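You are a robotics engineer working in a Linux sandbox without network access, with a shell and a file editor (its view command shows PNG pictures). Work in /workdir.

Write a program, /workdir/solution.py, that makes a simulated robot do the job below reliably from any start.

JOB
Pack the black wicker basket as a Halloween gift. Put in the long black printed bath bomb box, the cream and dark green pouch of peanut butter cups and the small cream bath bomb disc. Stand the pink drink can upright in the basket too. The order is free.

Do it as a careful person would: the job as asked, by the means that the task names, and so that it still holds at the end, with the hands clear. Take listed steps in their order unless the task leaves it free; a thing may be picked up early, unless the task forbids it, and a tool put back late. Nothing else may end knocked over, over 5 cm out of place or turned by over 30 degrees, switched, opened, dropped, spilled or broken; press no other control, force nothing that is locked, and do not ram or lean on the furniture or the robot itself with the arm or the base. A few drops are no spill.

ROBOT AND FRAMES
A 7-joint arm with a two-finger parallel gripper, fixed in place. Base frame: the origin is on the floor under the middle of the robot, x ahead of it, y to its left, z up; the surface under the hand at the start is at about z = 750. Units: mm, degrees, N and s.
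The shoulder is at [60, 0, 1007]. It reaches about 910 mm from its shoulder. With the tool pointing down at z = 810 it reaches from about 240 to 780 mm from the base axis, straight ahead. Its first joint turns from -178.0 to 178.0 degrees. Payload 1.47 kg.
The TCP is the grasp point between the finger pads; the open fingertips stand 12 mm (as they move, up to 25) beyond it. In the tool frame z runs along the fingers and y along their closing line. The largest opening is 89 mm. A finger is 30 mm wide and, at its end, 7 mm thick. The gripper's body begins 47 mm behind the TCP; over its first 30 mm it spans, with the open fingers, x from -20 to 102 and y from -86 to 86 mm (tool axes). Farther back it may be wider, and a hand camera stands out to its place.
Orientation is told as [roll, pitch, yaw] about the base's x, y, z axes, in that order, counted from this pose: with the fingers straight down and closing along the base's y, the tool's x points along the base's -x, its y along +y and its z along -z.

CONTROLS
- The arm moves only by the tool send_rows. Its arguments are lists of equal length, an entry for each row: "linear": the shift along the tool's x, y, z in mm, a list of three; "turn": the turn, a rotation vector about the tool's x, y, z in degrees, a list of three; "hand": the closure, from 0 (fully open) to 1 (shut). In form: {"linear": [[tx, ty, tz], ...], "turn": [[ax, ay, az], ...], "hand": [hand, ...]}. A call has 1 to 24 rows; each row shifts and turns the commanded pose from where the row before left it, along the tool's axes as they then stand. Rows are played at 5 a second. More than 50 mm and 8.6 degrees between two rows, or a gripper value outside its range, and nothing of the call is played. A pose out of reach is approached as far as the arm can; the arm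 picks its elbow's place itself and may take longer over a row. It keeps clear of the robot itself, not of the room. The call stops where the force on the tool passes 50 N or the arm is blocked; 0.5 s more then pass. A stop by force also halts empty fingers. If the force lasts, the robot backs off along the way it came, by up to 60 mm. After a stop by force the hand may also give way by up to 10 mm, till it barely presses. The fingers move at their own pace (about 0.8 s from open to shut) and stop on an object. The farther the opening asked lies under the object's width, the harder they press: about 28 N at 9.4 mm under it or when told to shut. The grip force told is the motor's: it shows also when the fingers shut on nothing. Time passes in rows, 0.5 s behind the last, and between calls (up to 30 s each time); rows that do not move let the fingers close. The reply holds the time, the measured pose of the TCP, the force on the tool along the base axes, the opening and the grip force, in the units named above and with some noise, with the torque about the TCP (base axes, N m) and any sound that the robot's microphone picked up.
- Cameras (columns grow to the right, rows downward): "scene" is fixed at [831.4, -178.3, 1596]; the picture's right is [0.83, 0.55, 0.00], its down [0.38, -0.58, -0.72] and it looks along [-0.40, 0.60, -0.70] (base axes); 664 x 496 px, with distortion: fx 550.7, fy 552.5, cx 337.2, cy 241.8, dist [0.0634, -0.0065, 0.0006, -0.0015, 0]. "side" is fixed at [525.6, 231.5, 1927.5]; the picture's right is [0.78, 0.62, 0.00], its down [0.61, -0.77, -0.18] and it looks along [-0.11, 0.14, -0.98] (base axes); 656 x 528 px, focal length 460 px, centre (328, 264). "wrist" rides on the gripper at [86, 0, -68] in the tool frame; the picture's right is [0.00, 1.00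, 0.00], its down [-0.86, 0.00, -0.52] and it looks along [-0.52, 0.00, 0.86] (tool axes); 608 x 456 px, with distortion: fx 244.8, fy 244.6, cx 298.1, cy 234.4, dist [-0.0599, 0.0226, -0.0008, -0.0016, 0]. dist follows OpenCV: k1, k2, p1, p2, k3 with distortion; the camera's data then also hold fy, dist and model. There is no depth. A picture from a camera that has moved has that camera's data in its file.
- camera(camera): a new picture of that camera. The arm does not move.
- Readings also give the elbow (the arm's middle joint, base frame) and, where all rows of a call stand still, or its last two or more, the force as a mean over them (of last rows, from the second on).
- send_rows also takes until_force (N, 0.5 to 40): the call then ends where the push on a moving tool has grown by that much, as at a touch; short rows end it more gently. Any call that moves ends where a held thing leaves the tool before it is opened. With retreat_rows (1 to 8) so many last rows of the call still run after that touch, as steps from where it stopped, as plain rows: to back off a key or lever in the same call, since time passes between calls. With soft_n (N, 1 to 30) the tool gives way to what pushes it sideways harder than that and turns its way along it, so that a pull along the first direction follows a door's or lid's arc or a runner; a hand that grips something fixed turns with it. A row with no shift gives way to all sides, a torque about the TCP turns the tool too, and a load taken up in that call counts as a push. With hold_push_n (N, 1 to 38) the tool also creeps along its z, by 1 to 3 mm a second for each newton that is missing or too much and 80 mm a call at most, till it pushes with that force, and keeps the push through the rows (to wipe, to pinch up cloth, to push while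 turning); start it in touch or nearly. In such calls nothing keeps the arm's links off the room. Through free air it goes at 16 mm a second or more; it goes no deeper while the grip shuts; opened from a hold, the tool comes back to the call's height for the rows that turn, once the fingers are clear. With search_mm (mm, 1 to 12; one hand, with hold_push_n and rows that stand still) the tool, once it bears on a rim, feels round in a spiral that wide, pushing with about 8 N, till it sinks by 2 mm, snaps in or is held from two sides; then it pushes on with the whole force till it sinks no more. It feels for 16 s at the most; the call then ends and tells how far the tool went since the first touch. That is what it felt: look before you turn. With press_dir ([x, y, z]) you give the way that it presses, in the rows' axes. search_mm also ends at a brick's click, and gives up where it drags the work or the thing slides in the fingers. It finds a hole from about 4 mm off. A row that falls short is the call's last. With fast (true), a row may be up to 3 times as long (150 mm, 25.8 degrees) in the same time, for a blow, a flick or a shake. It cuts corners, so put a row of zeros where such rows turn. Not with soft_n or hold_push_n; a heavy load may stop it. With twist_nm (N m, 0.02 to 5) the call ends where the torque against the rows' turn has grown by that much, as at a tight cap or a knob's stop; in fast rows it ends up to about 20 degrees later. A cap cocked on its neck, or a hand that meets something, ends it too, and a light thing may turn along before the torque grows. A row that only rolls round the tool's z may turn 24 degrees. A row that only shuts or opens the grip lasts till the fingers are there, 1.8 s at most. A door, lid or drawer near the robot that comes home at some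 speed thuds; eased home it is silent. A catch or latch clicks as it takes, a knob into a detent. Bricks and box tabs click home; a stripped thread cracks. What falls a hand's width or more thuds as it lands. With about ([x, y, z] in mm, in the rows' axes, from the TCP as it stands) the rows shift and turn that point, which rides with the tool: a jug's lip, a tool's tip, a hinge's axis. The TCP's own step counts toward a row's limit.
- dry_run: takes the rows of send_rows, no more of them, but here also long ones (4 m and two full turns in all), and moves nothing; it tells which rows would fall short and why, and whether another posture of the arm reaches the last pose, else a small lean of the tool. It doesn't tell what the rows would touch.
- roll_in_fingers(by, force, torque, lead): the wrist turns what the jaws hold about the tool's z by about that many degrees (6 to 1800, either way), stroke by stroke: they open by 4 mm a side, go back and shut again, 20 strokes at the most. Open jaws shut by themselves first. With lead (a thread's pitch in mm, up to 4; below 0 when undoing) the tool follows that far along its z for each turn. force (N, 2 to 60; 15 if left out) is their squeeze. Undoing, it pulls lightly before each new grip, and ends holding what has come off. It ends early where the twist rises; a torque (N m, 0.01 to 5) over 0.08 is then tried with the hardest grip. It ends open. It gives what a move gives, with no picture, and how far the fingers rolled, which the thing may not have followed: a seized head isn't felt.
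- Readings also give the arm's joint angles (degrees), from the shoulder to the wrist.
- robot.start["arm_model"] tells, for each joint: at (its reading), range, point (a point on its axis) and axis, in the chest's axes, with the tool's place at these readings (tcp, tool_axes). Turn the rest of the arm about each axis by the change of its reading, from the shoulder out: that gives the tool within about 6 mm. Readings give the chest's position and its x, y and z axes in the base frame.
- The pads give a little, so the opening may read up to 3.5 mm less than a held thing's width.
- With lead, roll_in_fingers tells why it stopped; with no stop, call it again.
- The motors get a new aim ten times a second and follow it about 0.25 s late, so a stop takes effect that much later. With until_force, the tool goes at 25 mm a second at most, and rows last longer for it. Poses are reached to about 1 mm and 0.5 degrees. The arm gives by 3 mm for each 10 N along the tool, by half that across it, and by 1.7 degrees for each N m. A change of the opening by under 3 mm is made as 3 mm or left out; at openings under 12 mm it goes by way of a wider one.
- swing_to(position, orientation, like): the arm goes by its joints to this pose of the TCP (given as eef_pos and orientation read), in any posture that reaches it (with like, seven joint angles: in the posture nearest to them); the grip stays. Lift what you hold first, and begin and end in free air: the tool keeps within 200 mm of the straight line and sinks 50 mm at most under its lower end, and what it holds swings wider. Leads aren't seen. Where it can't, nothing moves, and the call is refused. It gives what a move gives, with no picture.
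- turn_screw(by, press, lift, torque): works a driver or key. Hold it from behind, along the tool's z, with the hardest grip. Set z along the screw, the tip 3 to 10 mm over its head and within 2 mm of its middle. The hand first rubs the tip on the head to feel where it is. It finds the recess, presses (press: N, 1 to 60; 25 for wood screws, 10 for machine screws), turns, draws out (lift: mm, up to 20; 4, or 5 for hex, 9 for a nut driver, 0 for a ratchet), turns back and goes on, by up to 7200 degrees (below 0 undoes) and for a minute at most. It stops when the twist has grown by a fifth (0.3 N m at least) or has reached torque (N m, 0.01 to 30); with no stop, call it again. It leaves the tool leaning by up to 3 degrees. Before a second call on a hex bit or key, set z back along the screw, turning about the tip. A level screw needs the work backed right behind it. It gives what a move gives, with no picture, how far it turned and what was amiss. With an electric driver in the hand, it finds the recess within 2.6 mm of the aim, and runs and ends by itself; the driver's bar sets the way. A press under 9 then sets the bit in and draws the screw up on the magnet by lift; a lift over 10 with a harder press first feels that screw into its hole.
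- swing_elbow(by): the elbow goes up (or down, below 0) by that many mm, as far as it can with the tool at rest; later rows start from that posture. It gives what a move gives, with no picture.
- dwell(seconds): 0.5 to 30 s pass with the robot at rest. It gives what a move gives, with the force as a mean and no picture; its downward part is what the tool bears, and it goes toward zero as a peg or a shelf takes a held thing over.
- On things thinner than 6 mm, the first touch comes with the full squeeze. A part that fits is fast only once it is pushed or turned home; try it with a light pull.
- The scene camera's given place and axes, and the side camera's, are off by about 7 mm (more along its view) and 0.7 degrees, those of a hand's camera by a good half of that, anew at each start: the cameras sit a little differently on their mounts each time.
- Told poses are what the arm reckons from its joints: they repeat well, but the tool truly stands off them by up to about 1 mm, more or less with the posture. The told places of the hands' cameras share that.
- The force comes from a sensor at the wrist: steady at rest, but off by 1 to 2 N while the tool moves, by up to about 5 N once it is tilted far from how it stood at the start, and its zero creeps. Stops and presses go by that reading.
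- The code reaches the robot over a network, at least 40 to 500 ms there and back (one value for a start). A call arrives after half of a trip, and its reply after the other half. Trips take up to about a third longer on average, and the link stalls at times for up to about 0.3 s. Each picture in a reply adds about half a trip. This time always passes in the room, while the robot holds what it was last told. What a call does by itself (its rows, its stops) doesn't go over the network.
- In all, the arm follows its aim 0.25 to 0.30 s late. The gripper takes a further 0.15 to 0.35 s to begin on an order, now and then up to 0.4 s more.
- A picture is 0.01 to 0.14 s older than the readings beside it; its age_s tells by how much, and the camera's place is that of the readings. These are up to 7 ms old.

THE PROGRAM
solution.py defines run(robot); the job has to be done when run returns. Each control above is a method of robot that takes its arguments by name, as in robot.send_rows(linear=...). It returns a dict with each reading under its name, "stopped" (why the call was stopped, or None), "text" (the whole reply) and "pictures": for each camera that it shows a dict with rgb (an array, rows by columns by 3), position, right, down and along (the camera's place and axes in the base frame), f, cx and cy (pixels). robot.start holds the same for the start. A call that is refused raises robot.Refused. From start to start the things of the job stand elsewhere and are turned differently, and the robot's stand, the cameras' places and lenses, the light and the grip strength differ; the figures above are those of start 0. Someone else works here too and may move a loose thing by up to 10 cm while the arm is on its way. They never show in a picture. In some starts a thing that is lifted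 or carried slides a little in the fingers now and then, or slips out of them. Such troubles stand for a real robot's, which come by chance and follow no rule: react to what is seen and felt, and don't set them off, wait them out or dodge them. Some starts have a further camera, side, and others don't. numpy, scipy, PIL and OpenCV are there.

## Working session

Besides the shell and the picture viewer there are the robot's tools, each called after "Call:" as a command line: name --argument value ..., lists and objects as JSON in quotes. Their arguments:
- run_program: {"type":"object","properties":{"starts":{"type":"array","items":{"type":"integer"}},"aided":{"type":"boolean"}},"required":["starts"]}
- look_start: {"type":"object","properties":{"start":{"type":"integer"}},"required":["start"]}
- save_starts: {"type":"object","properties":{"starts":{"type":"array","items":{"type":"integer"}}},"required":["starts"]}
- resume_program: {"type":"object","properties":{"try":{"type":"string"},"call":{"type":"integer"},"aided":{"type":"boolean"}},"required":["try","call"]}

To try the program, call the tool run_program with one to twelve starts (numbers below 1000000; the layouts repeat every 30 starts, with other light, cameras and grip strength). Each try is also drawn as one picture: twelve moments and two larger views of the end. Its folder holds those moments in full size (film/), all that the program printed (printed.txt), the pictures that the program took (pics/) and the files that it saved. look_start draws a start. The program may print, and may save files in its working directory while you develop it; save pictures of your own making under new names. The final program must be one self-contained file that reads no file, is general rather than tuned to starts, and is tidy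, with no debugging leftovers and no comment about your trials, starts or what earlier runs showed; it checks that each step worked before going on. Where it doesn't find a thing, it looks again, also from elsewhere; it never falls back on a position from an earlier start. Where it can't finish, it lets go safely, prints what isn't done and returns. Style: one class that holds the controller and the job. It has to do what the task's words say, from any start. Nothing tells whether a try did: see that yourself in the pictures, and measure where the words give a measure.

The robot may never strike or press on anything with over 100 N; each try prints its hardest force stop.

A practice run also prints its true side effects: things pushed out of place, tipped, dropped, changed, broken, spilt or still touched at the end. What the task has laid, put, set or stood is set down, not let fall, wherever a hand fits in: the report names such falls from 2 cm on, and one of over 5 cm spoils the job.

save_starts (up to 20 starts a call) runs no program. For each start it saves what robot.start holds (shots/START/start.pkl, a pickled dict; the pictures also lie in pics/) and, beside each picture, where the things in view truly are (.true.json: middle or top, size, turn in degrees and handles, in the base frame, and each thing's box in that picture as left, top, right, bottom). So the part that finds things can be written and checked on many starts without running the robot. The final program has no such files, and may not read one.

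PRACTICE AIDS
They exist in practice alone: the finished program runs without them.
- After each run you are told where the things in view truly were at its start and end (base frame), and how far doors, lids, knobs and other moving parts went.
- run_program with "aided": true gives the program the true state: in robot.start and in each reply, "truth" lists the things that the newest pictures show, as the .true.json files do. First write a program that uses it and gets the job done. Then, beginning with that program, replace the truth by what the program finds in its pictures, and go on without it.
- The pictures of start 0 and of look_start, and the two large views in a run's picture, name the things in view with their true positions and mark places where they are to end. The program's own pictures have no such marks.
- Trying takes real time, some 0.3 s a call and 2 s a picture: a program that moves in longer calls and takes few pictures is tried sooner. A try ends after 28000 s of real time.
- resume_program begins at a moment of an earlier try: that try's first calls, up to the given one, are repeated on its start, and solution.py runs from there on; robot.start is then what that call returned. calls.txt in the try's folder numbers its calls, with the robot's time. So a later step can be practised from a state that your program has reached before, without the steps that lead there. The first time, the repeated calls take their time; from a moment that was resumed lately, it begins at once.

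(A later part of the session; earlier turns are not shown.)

Call:
run_program --starts '[4,5,6,7,8,9,10,11]' --aided true

```text
start 4: the program ran to its end; ended at 795 s after 396 calls; force stops 0; side effects: peanut pouch was dropped, not set down; pouch of peanut butter cups was let fall 5 cm into its place; picture: runs/009_start4/film.png
truly, at the start (base frame, mm): black bath bomb box middle [678.0, 507.0, 804.0], turned 47.0 degrees; boo basket middle [414.0, 244.0, 846.0], turned 135.0 degrees; pouch of peanut butter cups middle [818.0, 149.0, 847.0], turned 75.0 degrees; drink can middle [349.0, 580.0, 807.0], turned -73.0 degrees; basket top [414.0, 244.0, 756.0], turned 135.0 degrees; bath bomb disc middle [174.0, 468.0, 773.0], turned -77.0 degrees
truly, at the end (base frame, mm): black bath bomb box middle [399.0, 228.0, 810.0], turned 126.0 degrees; boo basket middle [414.0, 244.0, 846.0], turned 135.0 degrees; pouch of peanut butter cups middle [608.0, 383.0, 840.0]; drink can middle [408.0, 331.0, 813.0], turned -88.0 degrees; basket top [414.0, 244.0, 756.0], turned 135.0 degrees; bath bomb disc middle [320.0, 257.0, 779.0], turned -49.0 degrees; bath bomb box flap middle [324.0, 330.0, 809.0], turned to 0.0 degrees (shut 0.0, open 150.0); wooden gift tag middle [764.0, 269.0, 752.0], turned 85.0 degrees
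truly, parts that move: ink pad lid turns from 0 (shut) to 180 (open) degrees: 180 at the start, 180 to 180 on the way, 180 at the end; bath bomb box flap turns from 0 (shut) to 150 (open) degrees: 0 at the start, 0 to 0 on the way, 0 at the end
Looking again (the basket is not where it was).
Looking again (the basket is not where it was).
Looking again (the basket is not where it was).
Looking again (stopped in row 4: the held thing left the tool; the commanded pose is now t
Looking again (stopped in row 2: the held thing left the tool; the commanded pose is now t
Looking again (stopped in row 1: the held thing left the tool; the commanded pose is now t
Looking again (stopped in row 6: the held thing left the tool; the commanded pose is now t
Looking again (stopped in row 5: the held thing left the tool; the commanded pose is now t
Not packed: pouch of peanut butter cups

start 5: the program ran to its end; ended at 394 s after 149 calls; force stops 0; side effects: none; picture: runs/009_start5/film.png
truly, at the start (base frame, mm): black bath bomb box middle [434.0, 668.0, 804.0], turned -83.0 degrees; boo basket middle [414.0, 315.0, 846.0], turned 135.0 degrees; pouch of peanut butter cups middle [797.0, 160.0, 847.0], turned 131.0 degrees; drink can middle [91.0, 470.0, 807.0], turned 123.0 degrees; basket top [414.0, 315.0, 756.0], turned 135.0 degrees; bath bomb disc middle [127.0, 608.0, 773.0], turned 163.0 degrees
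truly, at the end (base frame, mm): black bath bomb box middle [397.0, 307.0, 810.0], turned -53.0 degrees; boo basket middle [414.0, 315.0, 846.0], turned 135.0 degrees; pouch of peanut butter cups middle [488.0, 311.0, 843.0]; drink can middle [411.0, 397.0, 813.0], turned 63.0 degrees; basket top [414.0, 315.0, 756.0], turned 135.0 degrees; bath bomb disc middle [301.0, 331.0, 779.0], turned 30.0 degrees; bath bomb box flap middle [473.0, 206.0, 809.0], turned to -0.0 degrees (shut 0.0, open 150.0)
truly, parts that move: bath bomb box flap turns from 0 (shut) to 150 (open) degrees: 0 at the start, 0 to 0 on the way, -0 at the end; ink pad lid turns from 0 (shut) to 180 (open) degrees: 180 at the start, 180 to 180 on the way, 180 at the end
Looking again (the drink can is not where it was).
The basket is packed.

start 6: the program ran to its end; ended at 357 s after 168 calls; force stops 0; side effects: pouch of peanut butter cups was let fall 4 cm into its place; picture: runs/009_start6/film.png
truly, at the start (base frame, mm): black bath bomb box middle [617.0, 472.0, 804.0], turned -102.0 degrees; boo basket middle [414.0, 244.0, 846.0], turned 135.0 degrees; pouch of peanut butter cups middle [838.0, 41.0, 847.0], turned -78.0 degrees; drink can middle [395.0, 635.0, 807.0], turned -143.0 degrees; basket top [414.0, 244.0, 756.0], turned 135.0 degrees; bath bomb disc middle [146.0, 426.0, 773.0], turned -178.0 degrees
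truly, at the end (base frame, mm): black bath bomb box middle [400.0, 235.0, 810.0], turned -54.0 degrees; boo basket middle [414.0, 244.0, 846.0], turned 135.0 degrees; pouch of peanut butter cups middle [488.0, 253.0, 848.0]; drink can middle [404.0, 333.0, 813.0], turned -158.0 degrees; basket top [414.0, 244.0, 756.0], turned 135.0 degrees; bath bomb disc middle [327.0, 258.0, 779.0], turned 136.0 degrees; bath bomb box flap middle [475.0, 133.0, 809.0], turned to -0.0 degrees (shut 0.0, open 150.0)
truly, parts that move: bath bomb box flap turns from 0 (shut) to 150 (open) degrees: 0 at the start, 0 to 0 on the way, -0 at the end; ink pad lid turns from 0 (shut) to 180 (open) degrees: 180 at the start, 180 to 180 on the way, 180 at the end
Looking again (the fingers did not close on the pouch of peanut butter cups).
Looking again (stopped in row 9: the held thing left the tool; the commanded pose is now t
The basket is packed.

start 7: the program ran to its end; ended at 285 s after 117 calls; force stops 0; side effects: none; picture: runs/009_start7/film.png
truly, at the start (base frame, mm): black bath bomb box middle [691.0, 482.0, 804.0], turned 91.0 degrees; boo basket middle [414.0, 244.0, 846.0], turned 135.0 degrees; pouch of peanut butter cups middle [772.0, 64.0, 847.0], turned -172.0 degrees; drink can middle [83.0, 416.0, 807.0], turned 108.0 degrees; basket top [414.0, 244.0, 756.0], turned 135.0 degrees; bath bomb disc middle [105.0, 546.0, 773.0], turned -100.0 degrees
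truly, at the end (base frame, mm): black bath bomb box middle [407.0, 221.0, 810.0], turned -54.0 degrees; boo basket middle [414.0, 244.0, 846.0], turned 135.0 degrees; pouch of peanut butter cups middle [487.0, 242.0, 844.0]; drink can middle [405.0, 339.0, 813.0], turned 63.0 degrees; basket top [414.0, 244.0, 756.0], turned 135.0 degrees; bath bomb disc middle [322.0, 257.0, 779.0], turned 138.0 degrees; bath bomb box flap middle [482.0, 119.0, 809.0], turned to 0.0 degrees (shut 0.0, open 150.0)
truly, parts that move: ink pad lid turns from 0 (shut) to 180 (open) degrees: 180 at the start, 180 to 180 on the way, 180 at the end; bath bomb box flap turns from 0 (shut) to 150 (open) degrees: 0 at the start, 0 to 0 on the way, 0 at the end; pumpkin lamp button slides from 0 (shut) to 2 (open) mm: -0 at the start, -0 to -0 on the way, -0 at the end
The basket is packed.

start 8: the program ran to its end; ended at 256 s after 114 calls; force stops 0; side effects: none; picture: runs/009_start8/film.png
truly, at the start (base frame, mm): black bath bomb box middle [790.0, -140.0, 804.0], turned 37.0 degrees; boo basket middle [415.0, -120.0, 846.0], turned 90.0 degrees; pouch of peanut butter cups middle [384.0, -402.0, 847.0], turned 171.0 degrees; drink can middle [394.0, 344.0, 807.0], turned -123.0 degrees; basket top [415.0, -120.0, 756.0], turned 90.0 degrees; bath bomb disc middle [337.0, 226.0, 773.0], turned 41.0 degrees
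truly, at the end (base frame, mm): black bath bomb box middle [399.0, -113.0, 810.0], turned 81.0 degrees; boo basket middle [415.0, -120.0, 846.0], turned 90.0 degrees; pouch of peanut butter cups middle [459.0, -172.0, 850.0]; drink can middle [476.0, -54.0, 813.0], turned 174.0 degrees; basket top [415.0, -120.0, 756.0], turned 90.0 degrees; bath bomb disc middle [361.0, -44.0, 779.0], turned 90.0 degrees; bath bomb box flap middle [418.0, 12.0, 809.0], turned to 0.0 degrees (shut 0.0, open 150.0)
truly, parts that move: bath bomb box flap turns from 0 (shut) to 150 (open) degrees: 0 at the start, 0 to 0 on the way, 0 at the end; kitchen scale tare button slides from 0 (shut) to 2 (open) mm: -0 at the start, -0 to -0 on the way, -0 at the end; ink pad lid turns from 0 (shut) to 180 (open) degrees: 180 at the start, 180 to 180 on the way, 180 at the end
The basket is packed.

start 9: the program ran to its end; ended at 690 s after 302 calls; force stops 0; side effects: soda tipped; bath bomb on the floor; picture: runs/009_start9/film.png
truly, at the start (base frame, mm): black bath bomb box middle [657.0, -483.0, 804.0], turned 49.0 degrees; boo basket middle [350.0, -237.0, 846.0], turned 45.0 degrees; pouch of peanut butter cups middle [184.0, -627.0, 847.0], turned 175.0 degrees; drink can middle [711.0, -135.0, 807.0], turned 10.0 degrees; basket top [350.0, -237.0, 756.0], turned 45.0 degrees; bath bomb disc middle [466.0, 22.0, 773.0], turned 152.0 degrees
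truly, at the end (base frame, mm): black bath bomb box middle [513.0, -339.0, 768.0], turned 39.0 degrees; boo basket middle [350.0, -237.0, 846.0], turned 45.0 degrees; pouch of peanut butter cups middle [340.0, -321.0, 851.0]; drink can middle [765.0, -226.0, 783.0], turned 56.0 degrees; basket top [350.0, -237.0, 756.0], turned 45.0 degrees; bath bomb disc middle [-156.0, 887.0, 23.0], turned 152.0 degrees; bath bomb box flap middle [612.0, -260.0, 768.0], turned to 0.0 degrees (shut 0.0, open 150.0)
truly, parts that move: bath bomb box flap turns from 0 (shut) to 150 (open) degrees: 0 at the start, 0 to 0 on the way, 0 at the end; pumpkin lamp button slides from 0 (shut) to 2 (open) mm: -0 at the start, -0 to -0 on the way, -0 at the end; ink pad lid turns from 0 (shut) to 180 (open) degrees: 180 at the start, 180 to 180 on the way, 180 at the end
Looking again (stopped in row 15: the held thing left the tool; the commanded pose is now 
Looking again (the basket is not where it was).
Looking again (stopped in row 8: the held thing left the tool; the commanded pose is now t
Looking again (the basket is not where it was).
Looking again (the basket is not where it was).
Looking again (there is no way to grip and carry the bath bomb box).
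Looking again (there is no way to grip and carry the bath bomb box).
Looking again (there is no way to grip and carry the bath bomb box).
Not packed: bath bomb box, drink can

start 10: the program ran to its end; ended at 468 s after 267 calls; force stops 0; side effects: none; picture: runs/009_start10/film.png
truly, at the start (base frame, mm): black bath bomb box middle [648.0, 70.0, 804.0], turned -114.0 degrees; boo basket middle [415.0, -120.0, 846.0], turned 90.0 degrees; pouch of peanut butter cups middle [620.0, -568.0, 847.0], turned 77.0 degrees; drink can middle [679.0, 326.0, 807.0], turned 122.0 degrees; basket top [415.0, -120.0, 756.0], turned 90.0 degrees; bath bomb disc middle [340.0, 401.0, 773.0], turned -111.0 degrees
truly, at the end (base frame, mm): black bath bomb box middle [391.0, -126.0, 810.0], turned -99.0 degrees; boo basket middle [415.0, -120.0, 846.0], turned 90.0 degrees; pouch of peanut butter cups middle [453.0, -191.0, 851.0]; drink can middle [469.0, -60.0, 813.0], turned 92.0 degrees; basket top [415.0, -120.0, 756.0], turned 90.0 degrees; bath bomb disc middle [340.0, 401.0, 773.0], turned -111.0 degrees; bath bomb box flap middle [371.0, -251.0, 809.0], turned to 0.0 degrees (shut 0.0, open 150.0)
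truly, parts that move: bath bomb box flap turns from 0 (shut) to 150 (open) degrees: 0 at the start, 0 to 0 on the way, 0 at the end; ink pad lid turns from 0 (shut) to 180 (open) degrees: 180 at the start, 180 to 180 on the way, 180 at the end; pumpkin lamp button slides from 0 (shut) to 2 (open) mm: -0 at the start, -0 to -0 on the way, -0 at the end
Looking again (there is no way to grip and carry the bath bomb disc).
Looking again (there is no way to grip and carry the bath bomb disc).
Looking again (there is no way to grip and carry the bath bomb disc).
Looking again (there is no way to grip and carry the bath bomb disc).
Looking again (there is no way to grip and carry the bath bomb disc).
Looking again (there is no way to grip and carry the bath bomb disc).
Looking again (there is no way to grip and carry the bath bomb disc).
Looking again (there is no way to grip and carry the bath bomb disc).
Not packed: bath bomb disc

start 11: the program ran to its end; ended at 600 s after 303 calls; force stops 0; side effects: none; picture: runs/009_start11/film.png
truly, at the start (base frame, mm): black bath bomb box middle [637.0, -456.0, 804.0], turned 132.0 degrees; boo basket middle [279.0, -308.0, 846.0], turned 45.0 degrees; pouch of peanut butter cups middle [99.0, -744.0, 847.0], turned 135.0 degrees; drink can middle [551.0, -214.0, 807.0], turned -14.0 degrees; basket top [279.0, -308.0, 756.0], turned 45.0 degrees; bath bomb disc middle [523.0, 51.0, 773.0], turned 76.0 degrees
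truly, at the end (base frame, mm): black bath bomb box middle [266.0, -296.0, 810.0], turned 36.0 degrees; boo basket middle [279.0, -308.0, 846.0], turned 45.0 degrees; pouch of peanut butter cups middle [287.0, -382.0, 851.0]; drink can middle [371.0, -302.0, 813.0], turned 38.0 degrees; basket top [279.0, -308.0, 756.0], turned 45.0 degrees; bath bomb disc middle [294.0, -220.0, 779.0], turned 30.0 degrees; bath bomb box flap middle [368.0, -222.0, 809.0], turned to 0.0 degrees (shut 0.0, open 150.0)
truly, parts that move: bath bomb box flap turns from 0 (shut) to 150 (open) degrees: 0 at the start, 0 to 0 on the way, 0 at the end; ink pad lid turns from 0 (shut) to 180 (open) degrees: 180 at the start, 180 to 180 on the way, 180 at the end; pumpkin lamp button slides from 0 (shut) to 2 (open) mm: -0 at the start, -0 to -0 on the way, -0 at the end
Looking again (stopped in row 6: the held thing left the tool; the commanded pose is now t
Looking again (the drink can is not seen where it was put).
Looking again (not found: drink can).
Looking again (not found: drink can).
Looking again (not found: drink can).
Looking again (not found: drink can).
Looking again (not found: drink can).
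Looking again (not found: drink can).
Not packed: drink can
```

```bash
cd /workdir; grep -vE "refit 2|find " runs/009_start9/log.txt | cut -c1-215
```

```text
[20 33s] PLAN uv [-73.7 -53.7] disc standing tilt -5 lean 0.0 w 50 room 23.0 cost 8 20 j [  5.  10.   0. 140.  -7.  33. -51.] 2s
[24 52s] refit 1 disc s [466.  24.] y157 q0.51-0.04 bare0.06 px2979 ERR [ 0.6 -1.8] yaw 5 tilt 0 z 773.0 shift 1 turn 5
[26 56s] refit 1 disc s [466.  25.] y161 q0.36-0.02 bare0.06 px5583 ERR [ 0.7 -2.9] yaw 9 tilt 0 z 773.0 shift 1 turn 5
[28 60s] last disc s [466.  24.] y157 q0.20-0.13 bare0.06 px12357 ERR [ 0.6 -1.8] yaw 5 tilt 0 z 773.0
[29 63s] open_to 0 tcp [466.7  24.1 781.4] open 50.8 gf 27 j [  5.  10.  -0. 140.  -8.  33. -55.] | at [466.0, 22.0, 774.0] tilt 0 slide [-2.2  0.2  0.1]
[31 69s] STOP send_rows  row 15: the held thing left the tool [436.4, -51.4, 1021.6] [-0.2, 0.3, -0.1] open 14.0
[31 69s] SOUND None
[31 69s] PRINT Looking again (stopped in row 15: the held thing left the tool; the commanded pose is now the measured one).
[32 70s] SOUND None
[32 70s] load -0.05 tcp [ 436.8  -51.4 1021.8] open 0.0 gf 21 j [ -3. -15.  -3. 123.  -3.  77. -28.] | at [-137.0, 882.0, 27.0] tilt 29 slide [  -74.8 -1084.    997.3]
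[58 123s] NOTFOUND disc s in [  94. -269.] y25 q0.29-0.26 bare0.00 px239 ERR [ -266.  -1152.7] yaw 53 tilt 0 z 23.0 belief 0.03 next -0.06 standing [889.1 402.3]
[58 123s] PLAN uv [ -2.8 -16.2] box standing tilt 0 lean 15.0 w 36 room 98.0 cost 54 64 j [-39.  60.  -0.  52.  -1.  53. -87.] 0s
[62 136s] refit 1 box s [ 662. -472.] y50 q0.47-0.02 bare0.22 px29387 ERR [11.8  3.2] yaw 1 tilt 0 z 804.0 shift 11 turn 1
[64 140s] refit 1 box s [ 658. -476.] y50 q0.50-0.07 bare0.20 px46743 ERR [5.8 3.3] yaw 1 tilt 0 z 804.0 shift 5 turn 0
[66 144s] last box s [ 655. -480.] y50 q0.39-0.06 bare0.24 px106940 ERR [0.8 3.4] yaw 1 tilt 0 z 804.0
[67 147s] open_to 0 tcp [ 655.3 -480.3  831. ] open 35.7 gf 24 j [-39.  60.  -0.  53.   0.  52. -88.] | at [660.0, -485.0, 807.0] tilt 16 slide [-0.6  0.  -1.1]
[70 156s] load 0.48 tcp [ 338.9 -220.9 1024.1] open 35.3 gf 24 j [-36. -24.  -2. 131.  -1.  73. -74.] | at [338.0, -221.0, 996.0] tilt 1 slide [-0.6 -0.4  2.1]
[71 156s] refit 1 basket s [ 311. -270.] y225 q0.96-0.06 bare0.14 px41116 ERR [50.6 -4.2] yaw 0 tilt 0 z 846.0 shift 51 turn -0
[71 156s] PRINT Looking again (the basket is not where it was).
[72 158s] load 0.50 tcp [ 338.9 -220.9 1024.1] open 35.3 gf 24 j [-36. -24.  -2. 131.  -1.  73. -74.] | at [338.0, -221.0, 996.0] tilt 1 slide [-0.6 -0.4  2.1]
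[74 164s] load 0.53 tcp [ 559.  -400.8 1024.4] open 35.3 gf 24 j [-37.  37.  -3.  56.   2.  87. -80.] | at [558.0, -402.0, 991.0] tilt 1 slide [-1.7  0.2  7.4]
[76 175s] STOP send_rows  row 16: FORCE [560.3, -402.2, 839.2] [0.0, 0.2, -0.3] open 35.3
[77 176s] STOP send_rows  row 3: FORCE [559.7, -401.4, 838.2] [-0.3, 0.0, 0.7] open 35.3
[78 178s] open_to 50 tcp [ 559.9 -401.3  838.3] open 49.7 gf 0 j [-38.  41.  -1.  80.   0.  59. -79.] | at [559.0, -402.0, 804.0] tilt 0 slide [-1.  -0.1  8.3]
[105 234s] NOTFOUND disc s [906. 237.] y135 q0.98-0.76 bare0.00 px1351 ERR [-1210.7  -291.1] yaw -17 tilt 0 z 23.0 belief 0.19 next 0.10 standing [  95.8 -268.2]
[105 234s] PLAN uv [  0. -19.] box standing tilt 0 lean 0.0 w 36 room 42.0 cost 8 18 j [-39.  40.  -0.  83.   0.  57. -79.] 1s
[109 247s] refit 1 box s [ 565. -394.] y40 q0.78-0.06 bare0.03 px23802 ERR [10.  2.] yaw 0 tilt 0 z 804.0 shift 11 turn -0
[111 251s] refit 1 box s [ 549. -408.] y40 q0.72-0.09 bare0.05 px42965 ERR [-12.    1.9] yaw 0 tilt 0 z 804.0 shift 12 turn 0
[113 255s] last box s [ 558. -401.] y40 q0.68-0.42 bare0.10 px96651 ERR [-0.   1.9] yaw 0 tilt 0 z 804.0
[114 257s] open_to 0 tcp [ 557.5 -400.8  830.8] open 35.3 gf 27 j [-38.  41.  -1.  81.   1.  58. -78.] | at [558.0, -401.0, 804.0] tilt 0 slide [0.2 0.6 0.8]
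[116 262s] STOP send_rows  row 8: the held thing left the tool [504.3, -357.7, 1022.5] [-0.7, 0.1, -0.2] open 0.0
[116 262s] SOUND None
[116 262s] PRINT Looking again (stopped in row 8: the held thing left the tool; the commanded pose is now the measured one).
[117 264s] load 0.24 tcp [ 504.4 -357.8 1022.6] open 0.0 gf 15 j [-38.  19.  -1.  84.   0.  78. -78.] | at [550.0, -396.0, 804.0] tilt 0 slide [ 11.   59.1 192.4]
[143 315s] NOTFOUND disc s [891. 255.] y-42 q0.99-0.85 bare0.00 px1914 ERR [1200.5  233. ] yaw -14 tilt 0 z 23.0 belief 0.12 next -0.03 standing [893.5 412.7]
[143 315s] PLAN uv [ -2.8 -16.2] box standing tilt 0 lean 0.0 w 36 room 31.0 cost 7 18 j [-39.  38.  -0.  87.   0.  55. -74.] 1s
[147 328s] refit 1 box s [ 557. -387.] y35 q0.78-0.05 bare0.04 px23703 ERR [10.5  3.1] yaw 0 tilt 0 z 804.0 shift 14 turn -0
[149 332s] refit 1 box s [ 528. -409.] y35 q0.71-0.11 bare0.06 px44053 ERR [-25.5   2.2] yaw 0 tilt 0 z 804.0 shift 23 turn 0
[151 336s] last box s [ 546. -395.] y35 q0.66-0.39 bare0.11 px98119 ERR [-2.5  3. ] yaw 0 tilt 0 z 804.0
[152 339s] open_to 0 tcp [ 546.8 -395.   830.4] open 35.3 gf 24 j [-38.  38.  -1.  86.   1.  56. -75.] | at [548.0, -394.0, 804.0] tilt 0 slide [ 1.4 -0.2  0.4]
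[155 347s] load 0.98 tcp [ 337.5 -221.3 1022. ] open 35.3 gf 24 j [-39. -24.   0. 131.   0.  73. -75.] | at [339.0, -220.0, 995.0] tilt 0 slide [ 1.9 -0.2  1. ]
[156 347s] refit 1 basket s [ 311. -270.] y225 q0.94-0.06 bare0.13 px42072 ERR [50.9 -4.2] yaw 0 tilt 0 z 846.0 shift 51 turn -0
[156 347s] PRINT Looking again (the basket is not where it was).
[157 349s] load 0.99 tcp [ 337.5 -221.3 1022. ] open 35.3 gf 24 j [-39. -24.   0. 131.   0.  73. -75.] | at [339.0, -220.0, 995.0] tilt 0 slide [ 1.9 -0.2  1. ]
[159 355s] load 1.14 tcp [ 562.1 -401.1 1023.4] open 35.3 gf 24 j [-38.  38.  -1.  55.   0.  88. -79.] | at [563.0, -400.0, 997.0] tilt 0 slide [ 1.4 -0.3  0.4]
[160 357s] STOP send_rows  row 2: the held thing left the tool [561.2, -400.5, 1000.5] [-0.6, 0.0, -0.3] open 17.1
[160 357s] SOUND None
[186 412s] NOTFOUND disc s in [  95. -269.] y21 q0.47-0.26 bare0.00 px222 ERR [ -172.1 -1170.1] yaw 49 tilt 0 z 23.0 belief 0.21 next -0.05 standing [ 129.6 -466.7]
[186 412s] PLAN uv [-64.7  53.4] can standing tilt 20 lean 0.0 w 66 room 31.0 cost 12 24 j [-12.  34.  -0.  99.   8.  27. -19.] 3s
[190 429s] refit 1 can s [ 712. -133.] y0 q0.52-0.03 bare0.05 px7649 pink0.12 ERR [1. 2.] yaw -10 tilt 0 z 807.0 shift 2 turn 0
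[192 433s] refit 1 can s [ 711. -132.] y0 q0.35-0.07 bare0.05 px14455 pink0.14 ERR [0. 3.] yaw -10 tilt 0 z 807.0 shift 1 turn 0
[194 437s] last can s [ 712. -133.] y0 q0.13-0.07 bare0.07 px37186 pink0.19 ERR [1. 2.] yaw -10 tilt 0 z 807.0
[195 440s] open_to 0 tcp [ 711.7 -133.1  834.6] open 65.1 gf 27 j [-13.  34.   1.  99.   7.  28. -18.] | at [712.0, -133.0, 807.0] tilt 0 slide [ 0.3 -0.1  0.2]
[198 449s] load 3.71 tcp [ 433.9 -228.  1075. ] open 65.1 gf 27 j [-23. -24.  -8. 128.  -4.  55.   2.] | at [434.0, -228.0, 1048.0] tilt 0 slide [ 0.4 -0.  -0.4]
[199 449s] refit 1 basket s [ 378. -263.] y206 q0.73-0.22 bare0.15 px42550 ERR [-13.8  35.8] yaw -19 tilt 0 z 846.0 shift 39 turn -19
[199 449s] PRINT Looking again (the basket is not where it was).
[200 452s] load 3.73 tcp [ 433.9 -228.  1075. ] open 65.1 gf 27 j [-23. -24.  -8. 128.  -4.  55.   2.] | at [434.0, -228.0, 1048.0] tilt 0 slide [ 0.4 -0.  -0.4]
[201 455s] STOP send_rows  row 12: the held thing left the tool [701.7, -160.4, 1077.0] [-0.4, 0.1, -0.2] open 45.8
[201 455s] SOUND None
[227 508s] NOTFOUND disc s [906. 236.] y133 q0.98-0.75 bare0.00 px1308 ERR [-1198.4  -339.3] yaw -19 tilt 0 z 23.0 belief 0.20 next 0.11 standing [885.3 414.2]
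[227 508s] PLAN uv [63.2 46.2] pouch standing tilt 0 lean 0.0 w 2 room 98.0 cost 8 23 j [-79.  40.  -0.  67.   0.  73. -79.] 3s
[231 523s] refit 1 pouch s [ 185. -628.] y178 q0.84-0.12 bare0.08 px8411 green0.04 ERR [-1.  1.] yaw 3 tilt 0 z 847.0 shift 4 turn -1
[233 527s] refit 1 pouch s [ 185. -628.] y178 q0.76-0.17 bare0.12 px13496 green0.02 ERR [-1.   1.1] yaw 3 tilt 0 z 847.0 shift 4 turn 0
[235 531s] last pouch s [ 181. -628.] y178 q0.73-0.27 bare0.10 px26564 green0.01 ERR [3.  1.1] yaw 3 tilt 0 z 847.0
[236 534s] open_to 0 tcp [ 180.7 -642.3  927.9] open 1.8 gf 24 j [-78.  40.  -3.  67.   2.  73. -78.] | at [183.0, -633.0, 845.0] tilt None slide [ 2.4 -9.5  2.4]
[239 542s] load 2.47 tcp [ 337.8 -314.3 1180.7] open 1.8 gf 24 j [-57.  -8.   8.  90.   1.  97. -76.] | at [337.0, -316.0, 1084.0] tilt None slide [-1.8  0.5 16.2]
[240 542s] refit 1 basket s [ 354. -235.] y225 q0.85-0.42 bare0.04 px31135 ERR [-4.5  1.7] yaw 0 tilt 0 z 846.0 shift 4 turn 0
[242 557s] STOP send_rows  row 20: FORCE [337.5, -313.4, 935.8] [-0.9, 0.6, 0.4] open 1.8
[243 559s] open_to 30 tcp [ 337.5 -313.3  934.7] open 30.1 gf 0 j [-58.  -8.  10. 131.   2.  57. -77.] | at [338.0, -316.0, 852.0] tilt None slide [-1.1  2.5  2.2]
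[245 563s] load 0.27 tcp [ 337.3 -313.2 1000.9] open 30.1 gf 0 j [-58. -11.   8. 123.   2.  68. -77.] | at [340.0, -321.0, 851.0] tilt None
[251 578s] PRINT Looking again (there is no way to grip and carry the bath bomb box).
[276 630s] PRINT Looking again (there is no way to grip and carry the bath bomb box).
[301 682s] PRINT Looking again (there is no way to grip and carry the bath bomb box).
[302 689s] PRINT Not packed: bath bomb box, drink can
[302 689s] END real 1060
```

View /workdir/runs/009_start9/film.png

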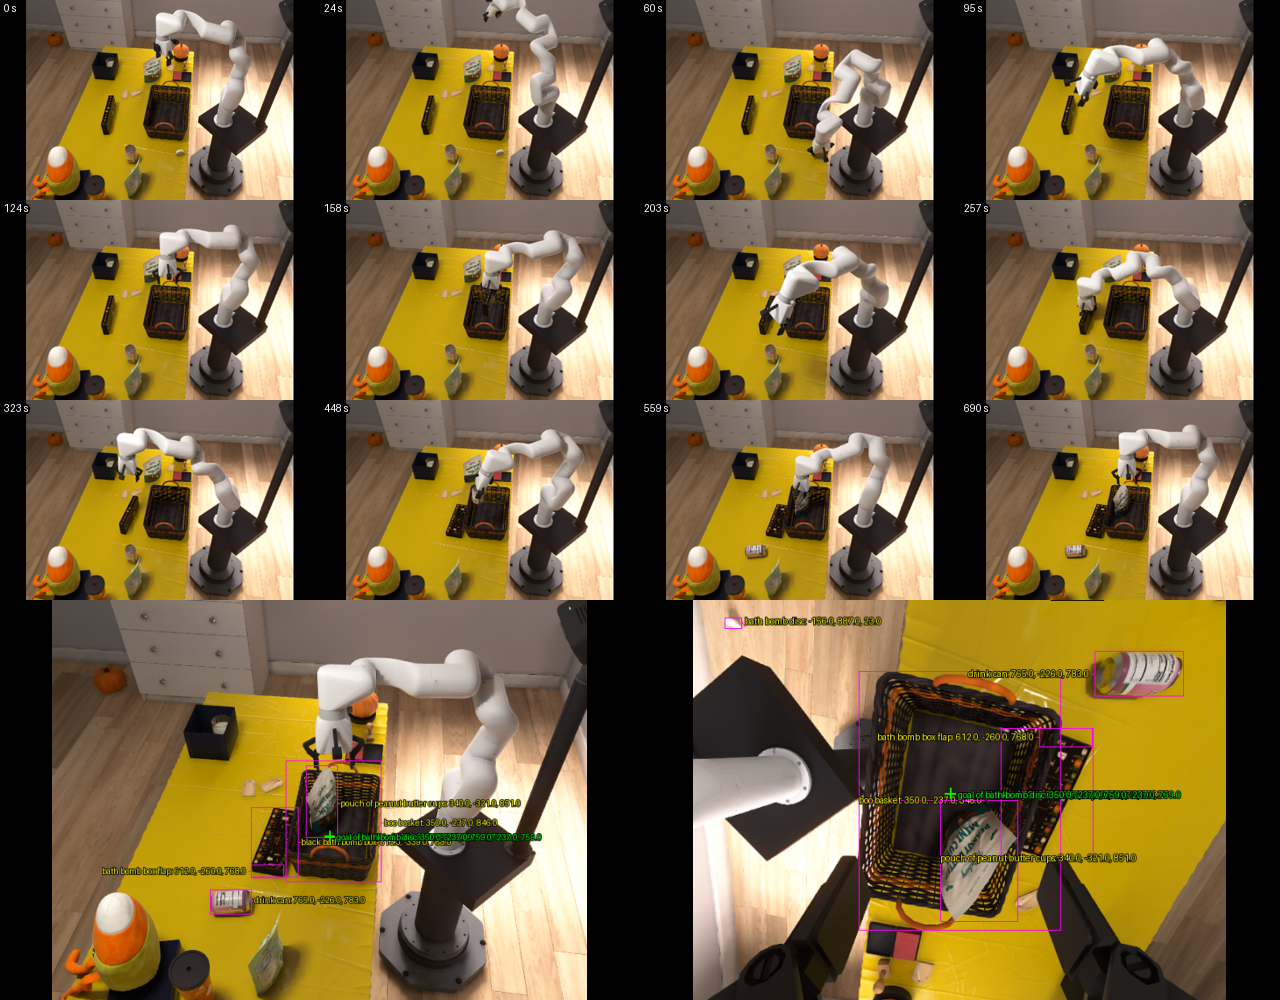

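```bash
cd /workdir && grep -vE "refit 2|find |refit 1 (pouch|box|can|disc)|last " runs/009_start4/log.txt | cut -c1-200 | sed -n '14,200p' | sed -e 's/j \[[^]]*\]//' -e 's/; the commanded.*//'
```

```text
[75 171s] open_to 0 tcp [348.6 578.6 833.9] open 65.5 gf 24  | at [349.0, 580.0, 807.0] tilt 0 slide [ 1.5 -0.4 -0.2]
[78 179s] load 2.83 tcp [ 407.5  329.8 1027.6] open 65.5 gf 24  | at [409.0, 331.0, 1001.0] tilt 0 slide [ 2.1  0.2 -0.4]
[79 179s] refit 1 basket s [412. 245.] y315 q0.95-0.03 bare0.07 px50974 ERR [-2.4 -0.6] yaw 0 tilt 0 z 846.0 shift 3 turn -0
[81 190s] STOP send_rows  row 19: FORCE [407.1, 329.8, 840.0] [0.0, 0.0, -1.8] open 65.5
[82 191s] open_to 80 tcp [407.  329.7 840.1] open 79.9 gf 0  | at [408.0, 331.0, 813.0] tilt 0 slide [ 1.7 -0.2  0. ]
[89 206s] PLAN uv [63.2 51.8] pouch standing tilt 35 lean 3.0 w 2 room 78.0 cost 47 68  1s
[98 221s] MOVED rolled socks [1087.0, 364.0, 777.0] None -> [1091.0, 359.0, 775.0] -135.0 28 tcp [798.8, 151.2, 928.3]
[98 221s] open_to 0 tcp [798.8 151.2 928.3] open 1.6 gf 20  | at [811.0, 151.0, 846.0] tilt None slide [0.2 7.7 3. ]
[101 229s] load 0.89 tcp [ 492.6  233.7 1181.2] open 1.6 gf 20  | at [493.0, 231.0, 1089.0] tilt None slide [-8.4 -0.8  8.4]
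[102 229s] refit 1 basket s [370. 201.] y341 q0.70-0.45 bare0.06 px19352 ERR [-28.4 -54.4] yaw 26 tilt 0 z 846.0 shift 58 turn 26
[102 229s] PRINT Looking again (the basket is not where it was).
[103 231s] load 0.87 tcp [ 492.6  233.7 1181.2] open 1.6 gf 20  | at [494.0, 230.0, 1089.0] tilt None slide [-9.5 -0.5  7.6]
[105 238s] load 2.77 tcp [ 586.   410.8 1182.3] open 1.6 gf 20  | at [579.0, 412.0, 1089.0] tilt None slide [-13.1   1.5   6.5]
[107 252s] STOP send_rows  row 19: FORCE [600.0, 421.3, 927.1] [0.5, -0.2, -0.1] open 1.3
[108 253s] open_to 30 tcp [600. 421. 926.] open 30.1 gf 0  | at [589.0, 432.0, 845.0] tilt None slide [-11.7  -7.   -7.6]
[110 257s] load 0.65 tcp [600.  421.8 992.2] open 30.1 gf 0  | at [588.0, 438.0, 845.0] tilt None
[137 301s] PLAN uv [66. 49.] pouch standing tilt 10 lean 0.0 w 2 room 98.0 cost 12 22  1s
[146 322s] open_to 0 tcp [598.2 459.2 928.6] open 1.6 gf 21  | at [590.0, 445.0, 845.0] tilt None slide [-4.6 15.9  2.3]
[149 329s] load 2.59 tcp [ 493.   231.  1133.4] open 1.6 gf 20  | at [493.0, 228.0, 1039.0] tilt None slide [ 0.   1.7 14.1]
[150 329s] refit 1 basket s [385. 213.] y318 q0.75-0.39 bare0.03 px36858 ERR [ -1.5 -42.5] yaw 3 tilt 0 z 846.0 shift 40 turn 3
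[150 329s] PRINT Looking again (the basket is not where it was).
[151 330s] load 2.56 tcp [ 493.   231.  1133.4] open 1.6 gf 21  | at [493.0, 229.0, 1039.0] tilt None slide [-0.8  1.2 14. ]
[153 334s] load 2.28 tcp [ 554.6  382.7 1133.5] open 1.6 gf 20  | at [544.0, 385.0, 1038.0] tilt None slide [-12.9   1.1  13. ]
[155 347s] STOP send_rows  row 18: FORCE [600.4, 419.1, 929.5] [0.4, 0.4, 0.7] open 1.6
[156 348s] open_to 30 tcp [600.4 419.  928.7] open 30.1 gf 0  | at [596.0, 414.0, 845.0] tilt None slide [-3.2  5.8  2.7]
[158 352s] load 0.22 tcp [600.8 419.1 994.6] open 30.1 gf 0  | at [603.0, 429.0, 845.0] tilt None
[184 397s] PLAN uv [66. 49.] pouch standing tilt 15 lean 0.0 w 2 room 98.0 cost 15 27  0s
[193 419s] open_to 0 tcp [613.5 447.7 928.1] open 1.6 gf 21  | at [605.0, 435.0, 845.0] tilt None slide [-3.7 14.7  1.8]
[196 426s] load 2.77 tcp [ 493.5  230.4 1132.5] open 1.6 gf 21  | at [496.0, 227.0, 1038.0] tilt None slide [-0.2  0.7 14.5]
[197 426s] refit 1 basket s [352. 195.] y341 q0.78-0.50 bare0.02 px32016 ERR [-42.8 -66.1] yaw 26 tilt 0 z 846.0 shift 76 turn 26
[197 426s] PRINT Looking again (the basket is not where it was).
[198 428s] load 2.74 tcp [ 493.5  230.4 1132.5] open 1.6 gf 20  | at [495.0, 228.0, 1039.0] tilt None slide [-1.3  0.7 13.1]
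[200 432s] load 2.78 tcp [ 563.8  357.3 1134. ] open 1.6 gf 21  | at [561.0, 359.0, 1039.0] tilt None slide [-6.9  0.5 13.2]
[202 445s] STOP send_rows  row 18: FORCE [622.2, 398.1, 928.4] [0.7, 0.0, -0.5] open 1.6
[203 446s] open_to 30 tcp [622.  398.5 928.6] open 30.1 gf 0  | at [639.0, 391.0, 846.0] tilt None slide [16.8 -5.2  6.6]
[205 450s] load 0.67 tcp [621.9 398.2 993.2] open 30.1 gf 0  | at [642.0, 394.0, 845.0] tilt None
[231 493s] PLAN uv [63.2 51.8] pouch standing tilt 5 lean -6.0 w 2 room 98.0 cost 37 48  1s
[240 514s] open_to 0 tcp [658.5 408.7 928.3] open 2.0 gf 21  | at [647.0, 401.0, 840.0] tilt None slide [-5.8 22.2  5.4]
[241 516s] STOP send_rows  row 4: the held thing left the tool [651.2, 404.2, 972.3] [0.4, 0.7, -0.1] open 0.0
[241 516s] PRINT Looking again (stopped in row 4: the held thing left the tool
[242 517s] load 0.06 tcp [651.2 404.2 972.3] open 0.0 gf 19  | at [643.0, 394.0, 840.0] tilt None slide [-5.5 27.2 49.3]
[269 565s] PLAN uv [63.2 51.8] pouch standing tilt 10 lean 0.0 w 2 room 98.0 cost 13 24  1s
[278 586s] open_to 0 tcp [639.1 383.8 927.7] open 1.6 gf 20  | at [636.0, 384.0, 841.0] tilt None slide [-3.3  1.6  5.7]
[280 589s] STOP send_rows  row 2: the held thing left the tool [618.8, 370.3, 1029.6] [0.6, 0.5, -1.2] open 0.0
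[280 589s] PRINT Looking again (stopped in row 2: the held thing left the tool
[281 590s] load 0.48 tcp [ 618.9  370.3 1029.8] open 0.0 gf 19  | at [616.0, 398.0, 840.0] tilt None slide [-37.5 -20.3 104.4]
[307 633s] PLAN uv [66. 49.] pouch standing tilt 0 lean 0.0 w 2 room 98.0 cost 8 18  1s
[316 652s] open_to 0 tcp [609.  389.9 927.5] open 1.3 gf 21  | at [608.0, 394.0, 840.0] tilt None slide [4.  1.4 7. ]
[318 655s] STOP send_rows  row 1: the held thing left the tool [600.7, 383.9, 1011.5] [0.5, 0.7, -0.8] open 0.0
[318 655s] PRINT Looking again (stopped in row 1: the held thing left the tool
[319 656s] load 0.21 tcp [ 600.7  383.9 1011.4] open 0.0 gf 20  | at [619.0, 378.0, 840.0] tilt None slide [-14.5  12.7  90.9]
[345 700s] PLAN uv [66. 49.] pouch standing tilt 0 lean 0.0 w 2 room 98.0 cost 8 17  1s
[354 719s] open_to 0 tcp [609.4 372.4 928.8] open 1.6 gf 21  | at [611.0, 375.0, 839.0] tilt None slide [1.9 2.1 9.3]
[355 721s] STOP send_rows  row 6: the held thing left the tool [609.2, 372.2, 996.9] [0.4, 0.3, 0.2] open 0.0
[355 721s] PRINT Looking again (stopped in row 6: the held thing left the tool
[356 722s] load 0.27 tcp [609.1 372.2 996.9] open 0.0 gf 19  | at [608.0, 382.0, 840.0] tilt None slide [ 9.8  2.1 76.4]
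[383 768s] PLAN uv [66. 49.] pouch standing tilt 0 lean 0.0 w 2 room 98.0 cost 8 17  1s
[392 787s] open_to 0 tcp [599.1 375.7 927.8] open 1.6 gf 21  | at [599.0, 380.0, 839.0] tilt None slide [4.1 1.8 8.3]
[393 788s] STOP send_rows  row 5: the held thing left the tool [599.0, 375.9, 976.9] [0.7, 0.5, -0.2] open 0.0
[393 788s] PRINT Looking again (stopped in row 5: the held thing left the tool
[394 790s] load 0.31 tcp [599.1 375.8 976.7] open 0.0 gf 19  | at [607.0, 382.0, 840.0] tilt None slide [ 3.3 10.  56.2]
[396 795s] PRINT Not packed: pouch of peanut butter cups
[396 795s] END real 1341
```

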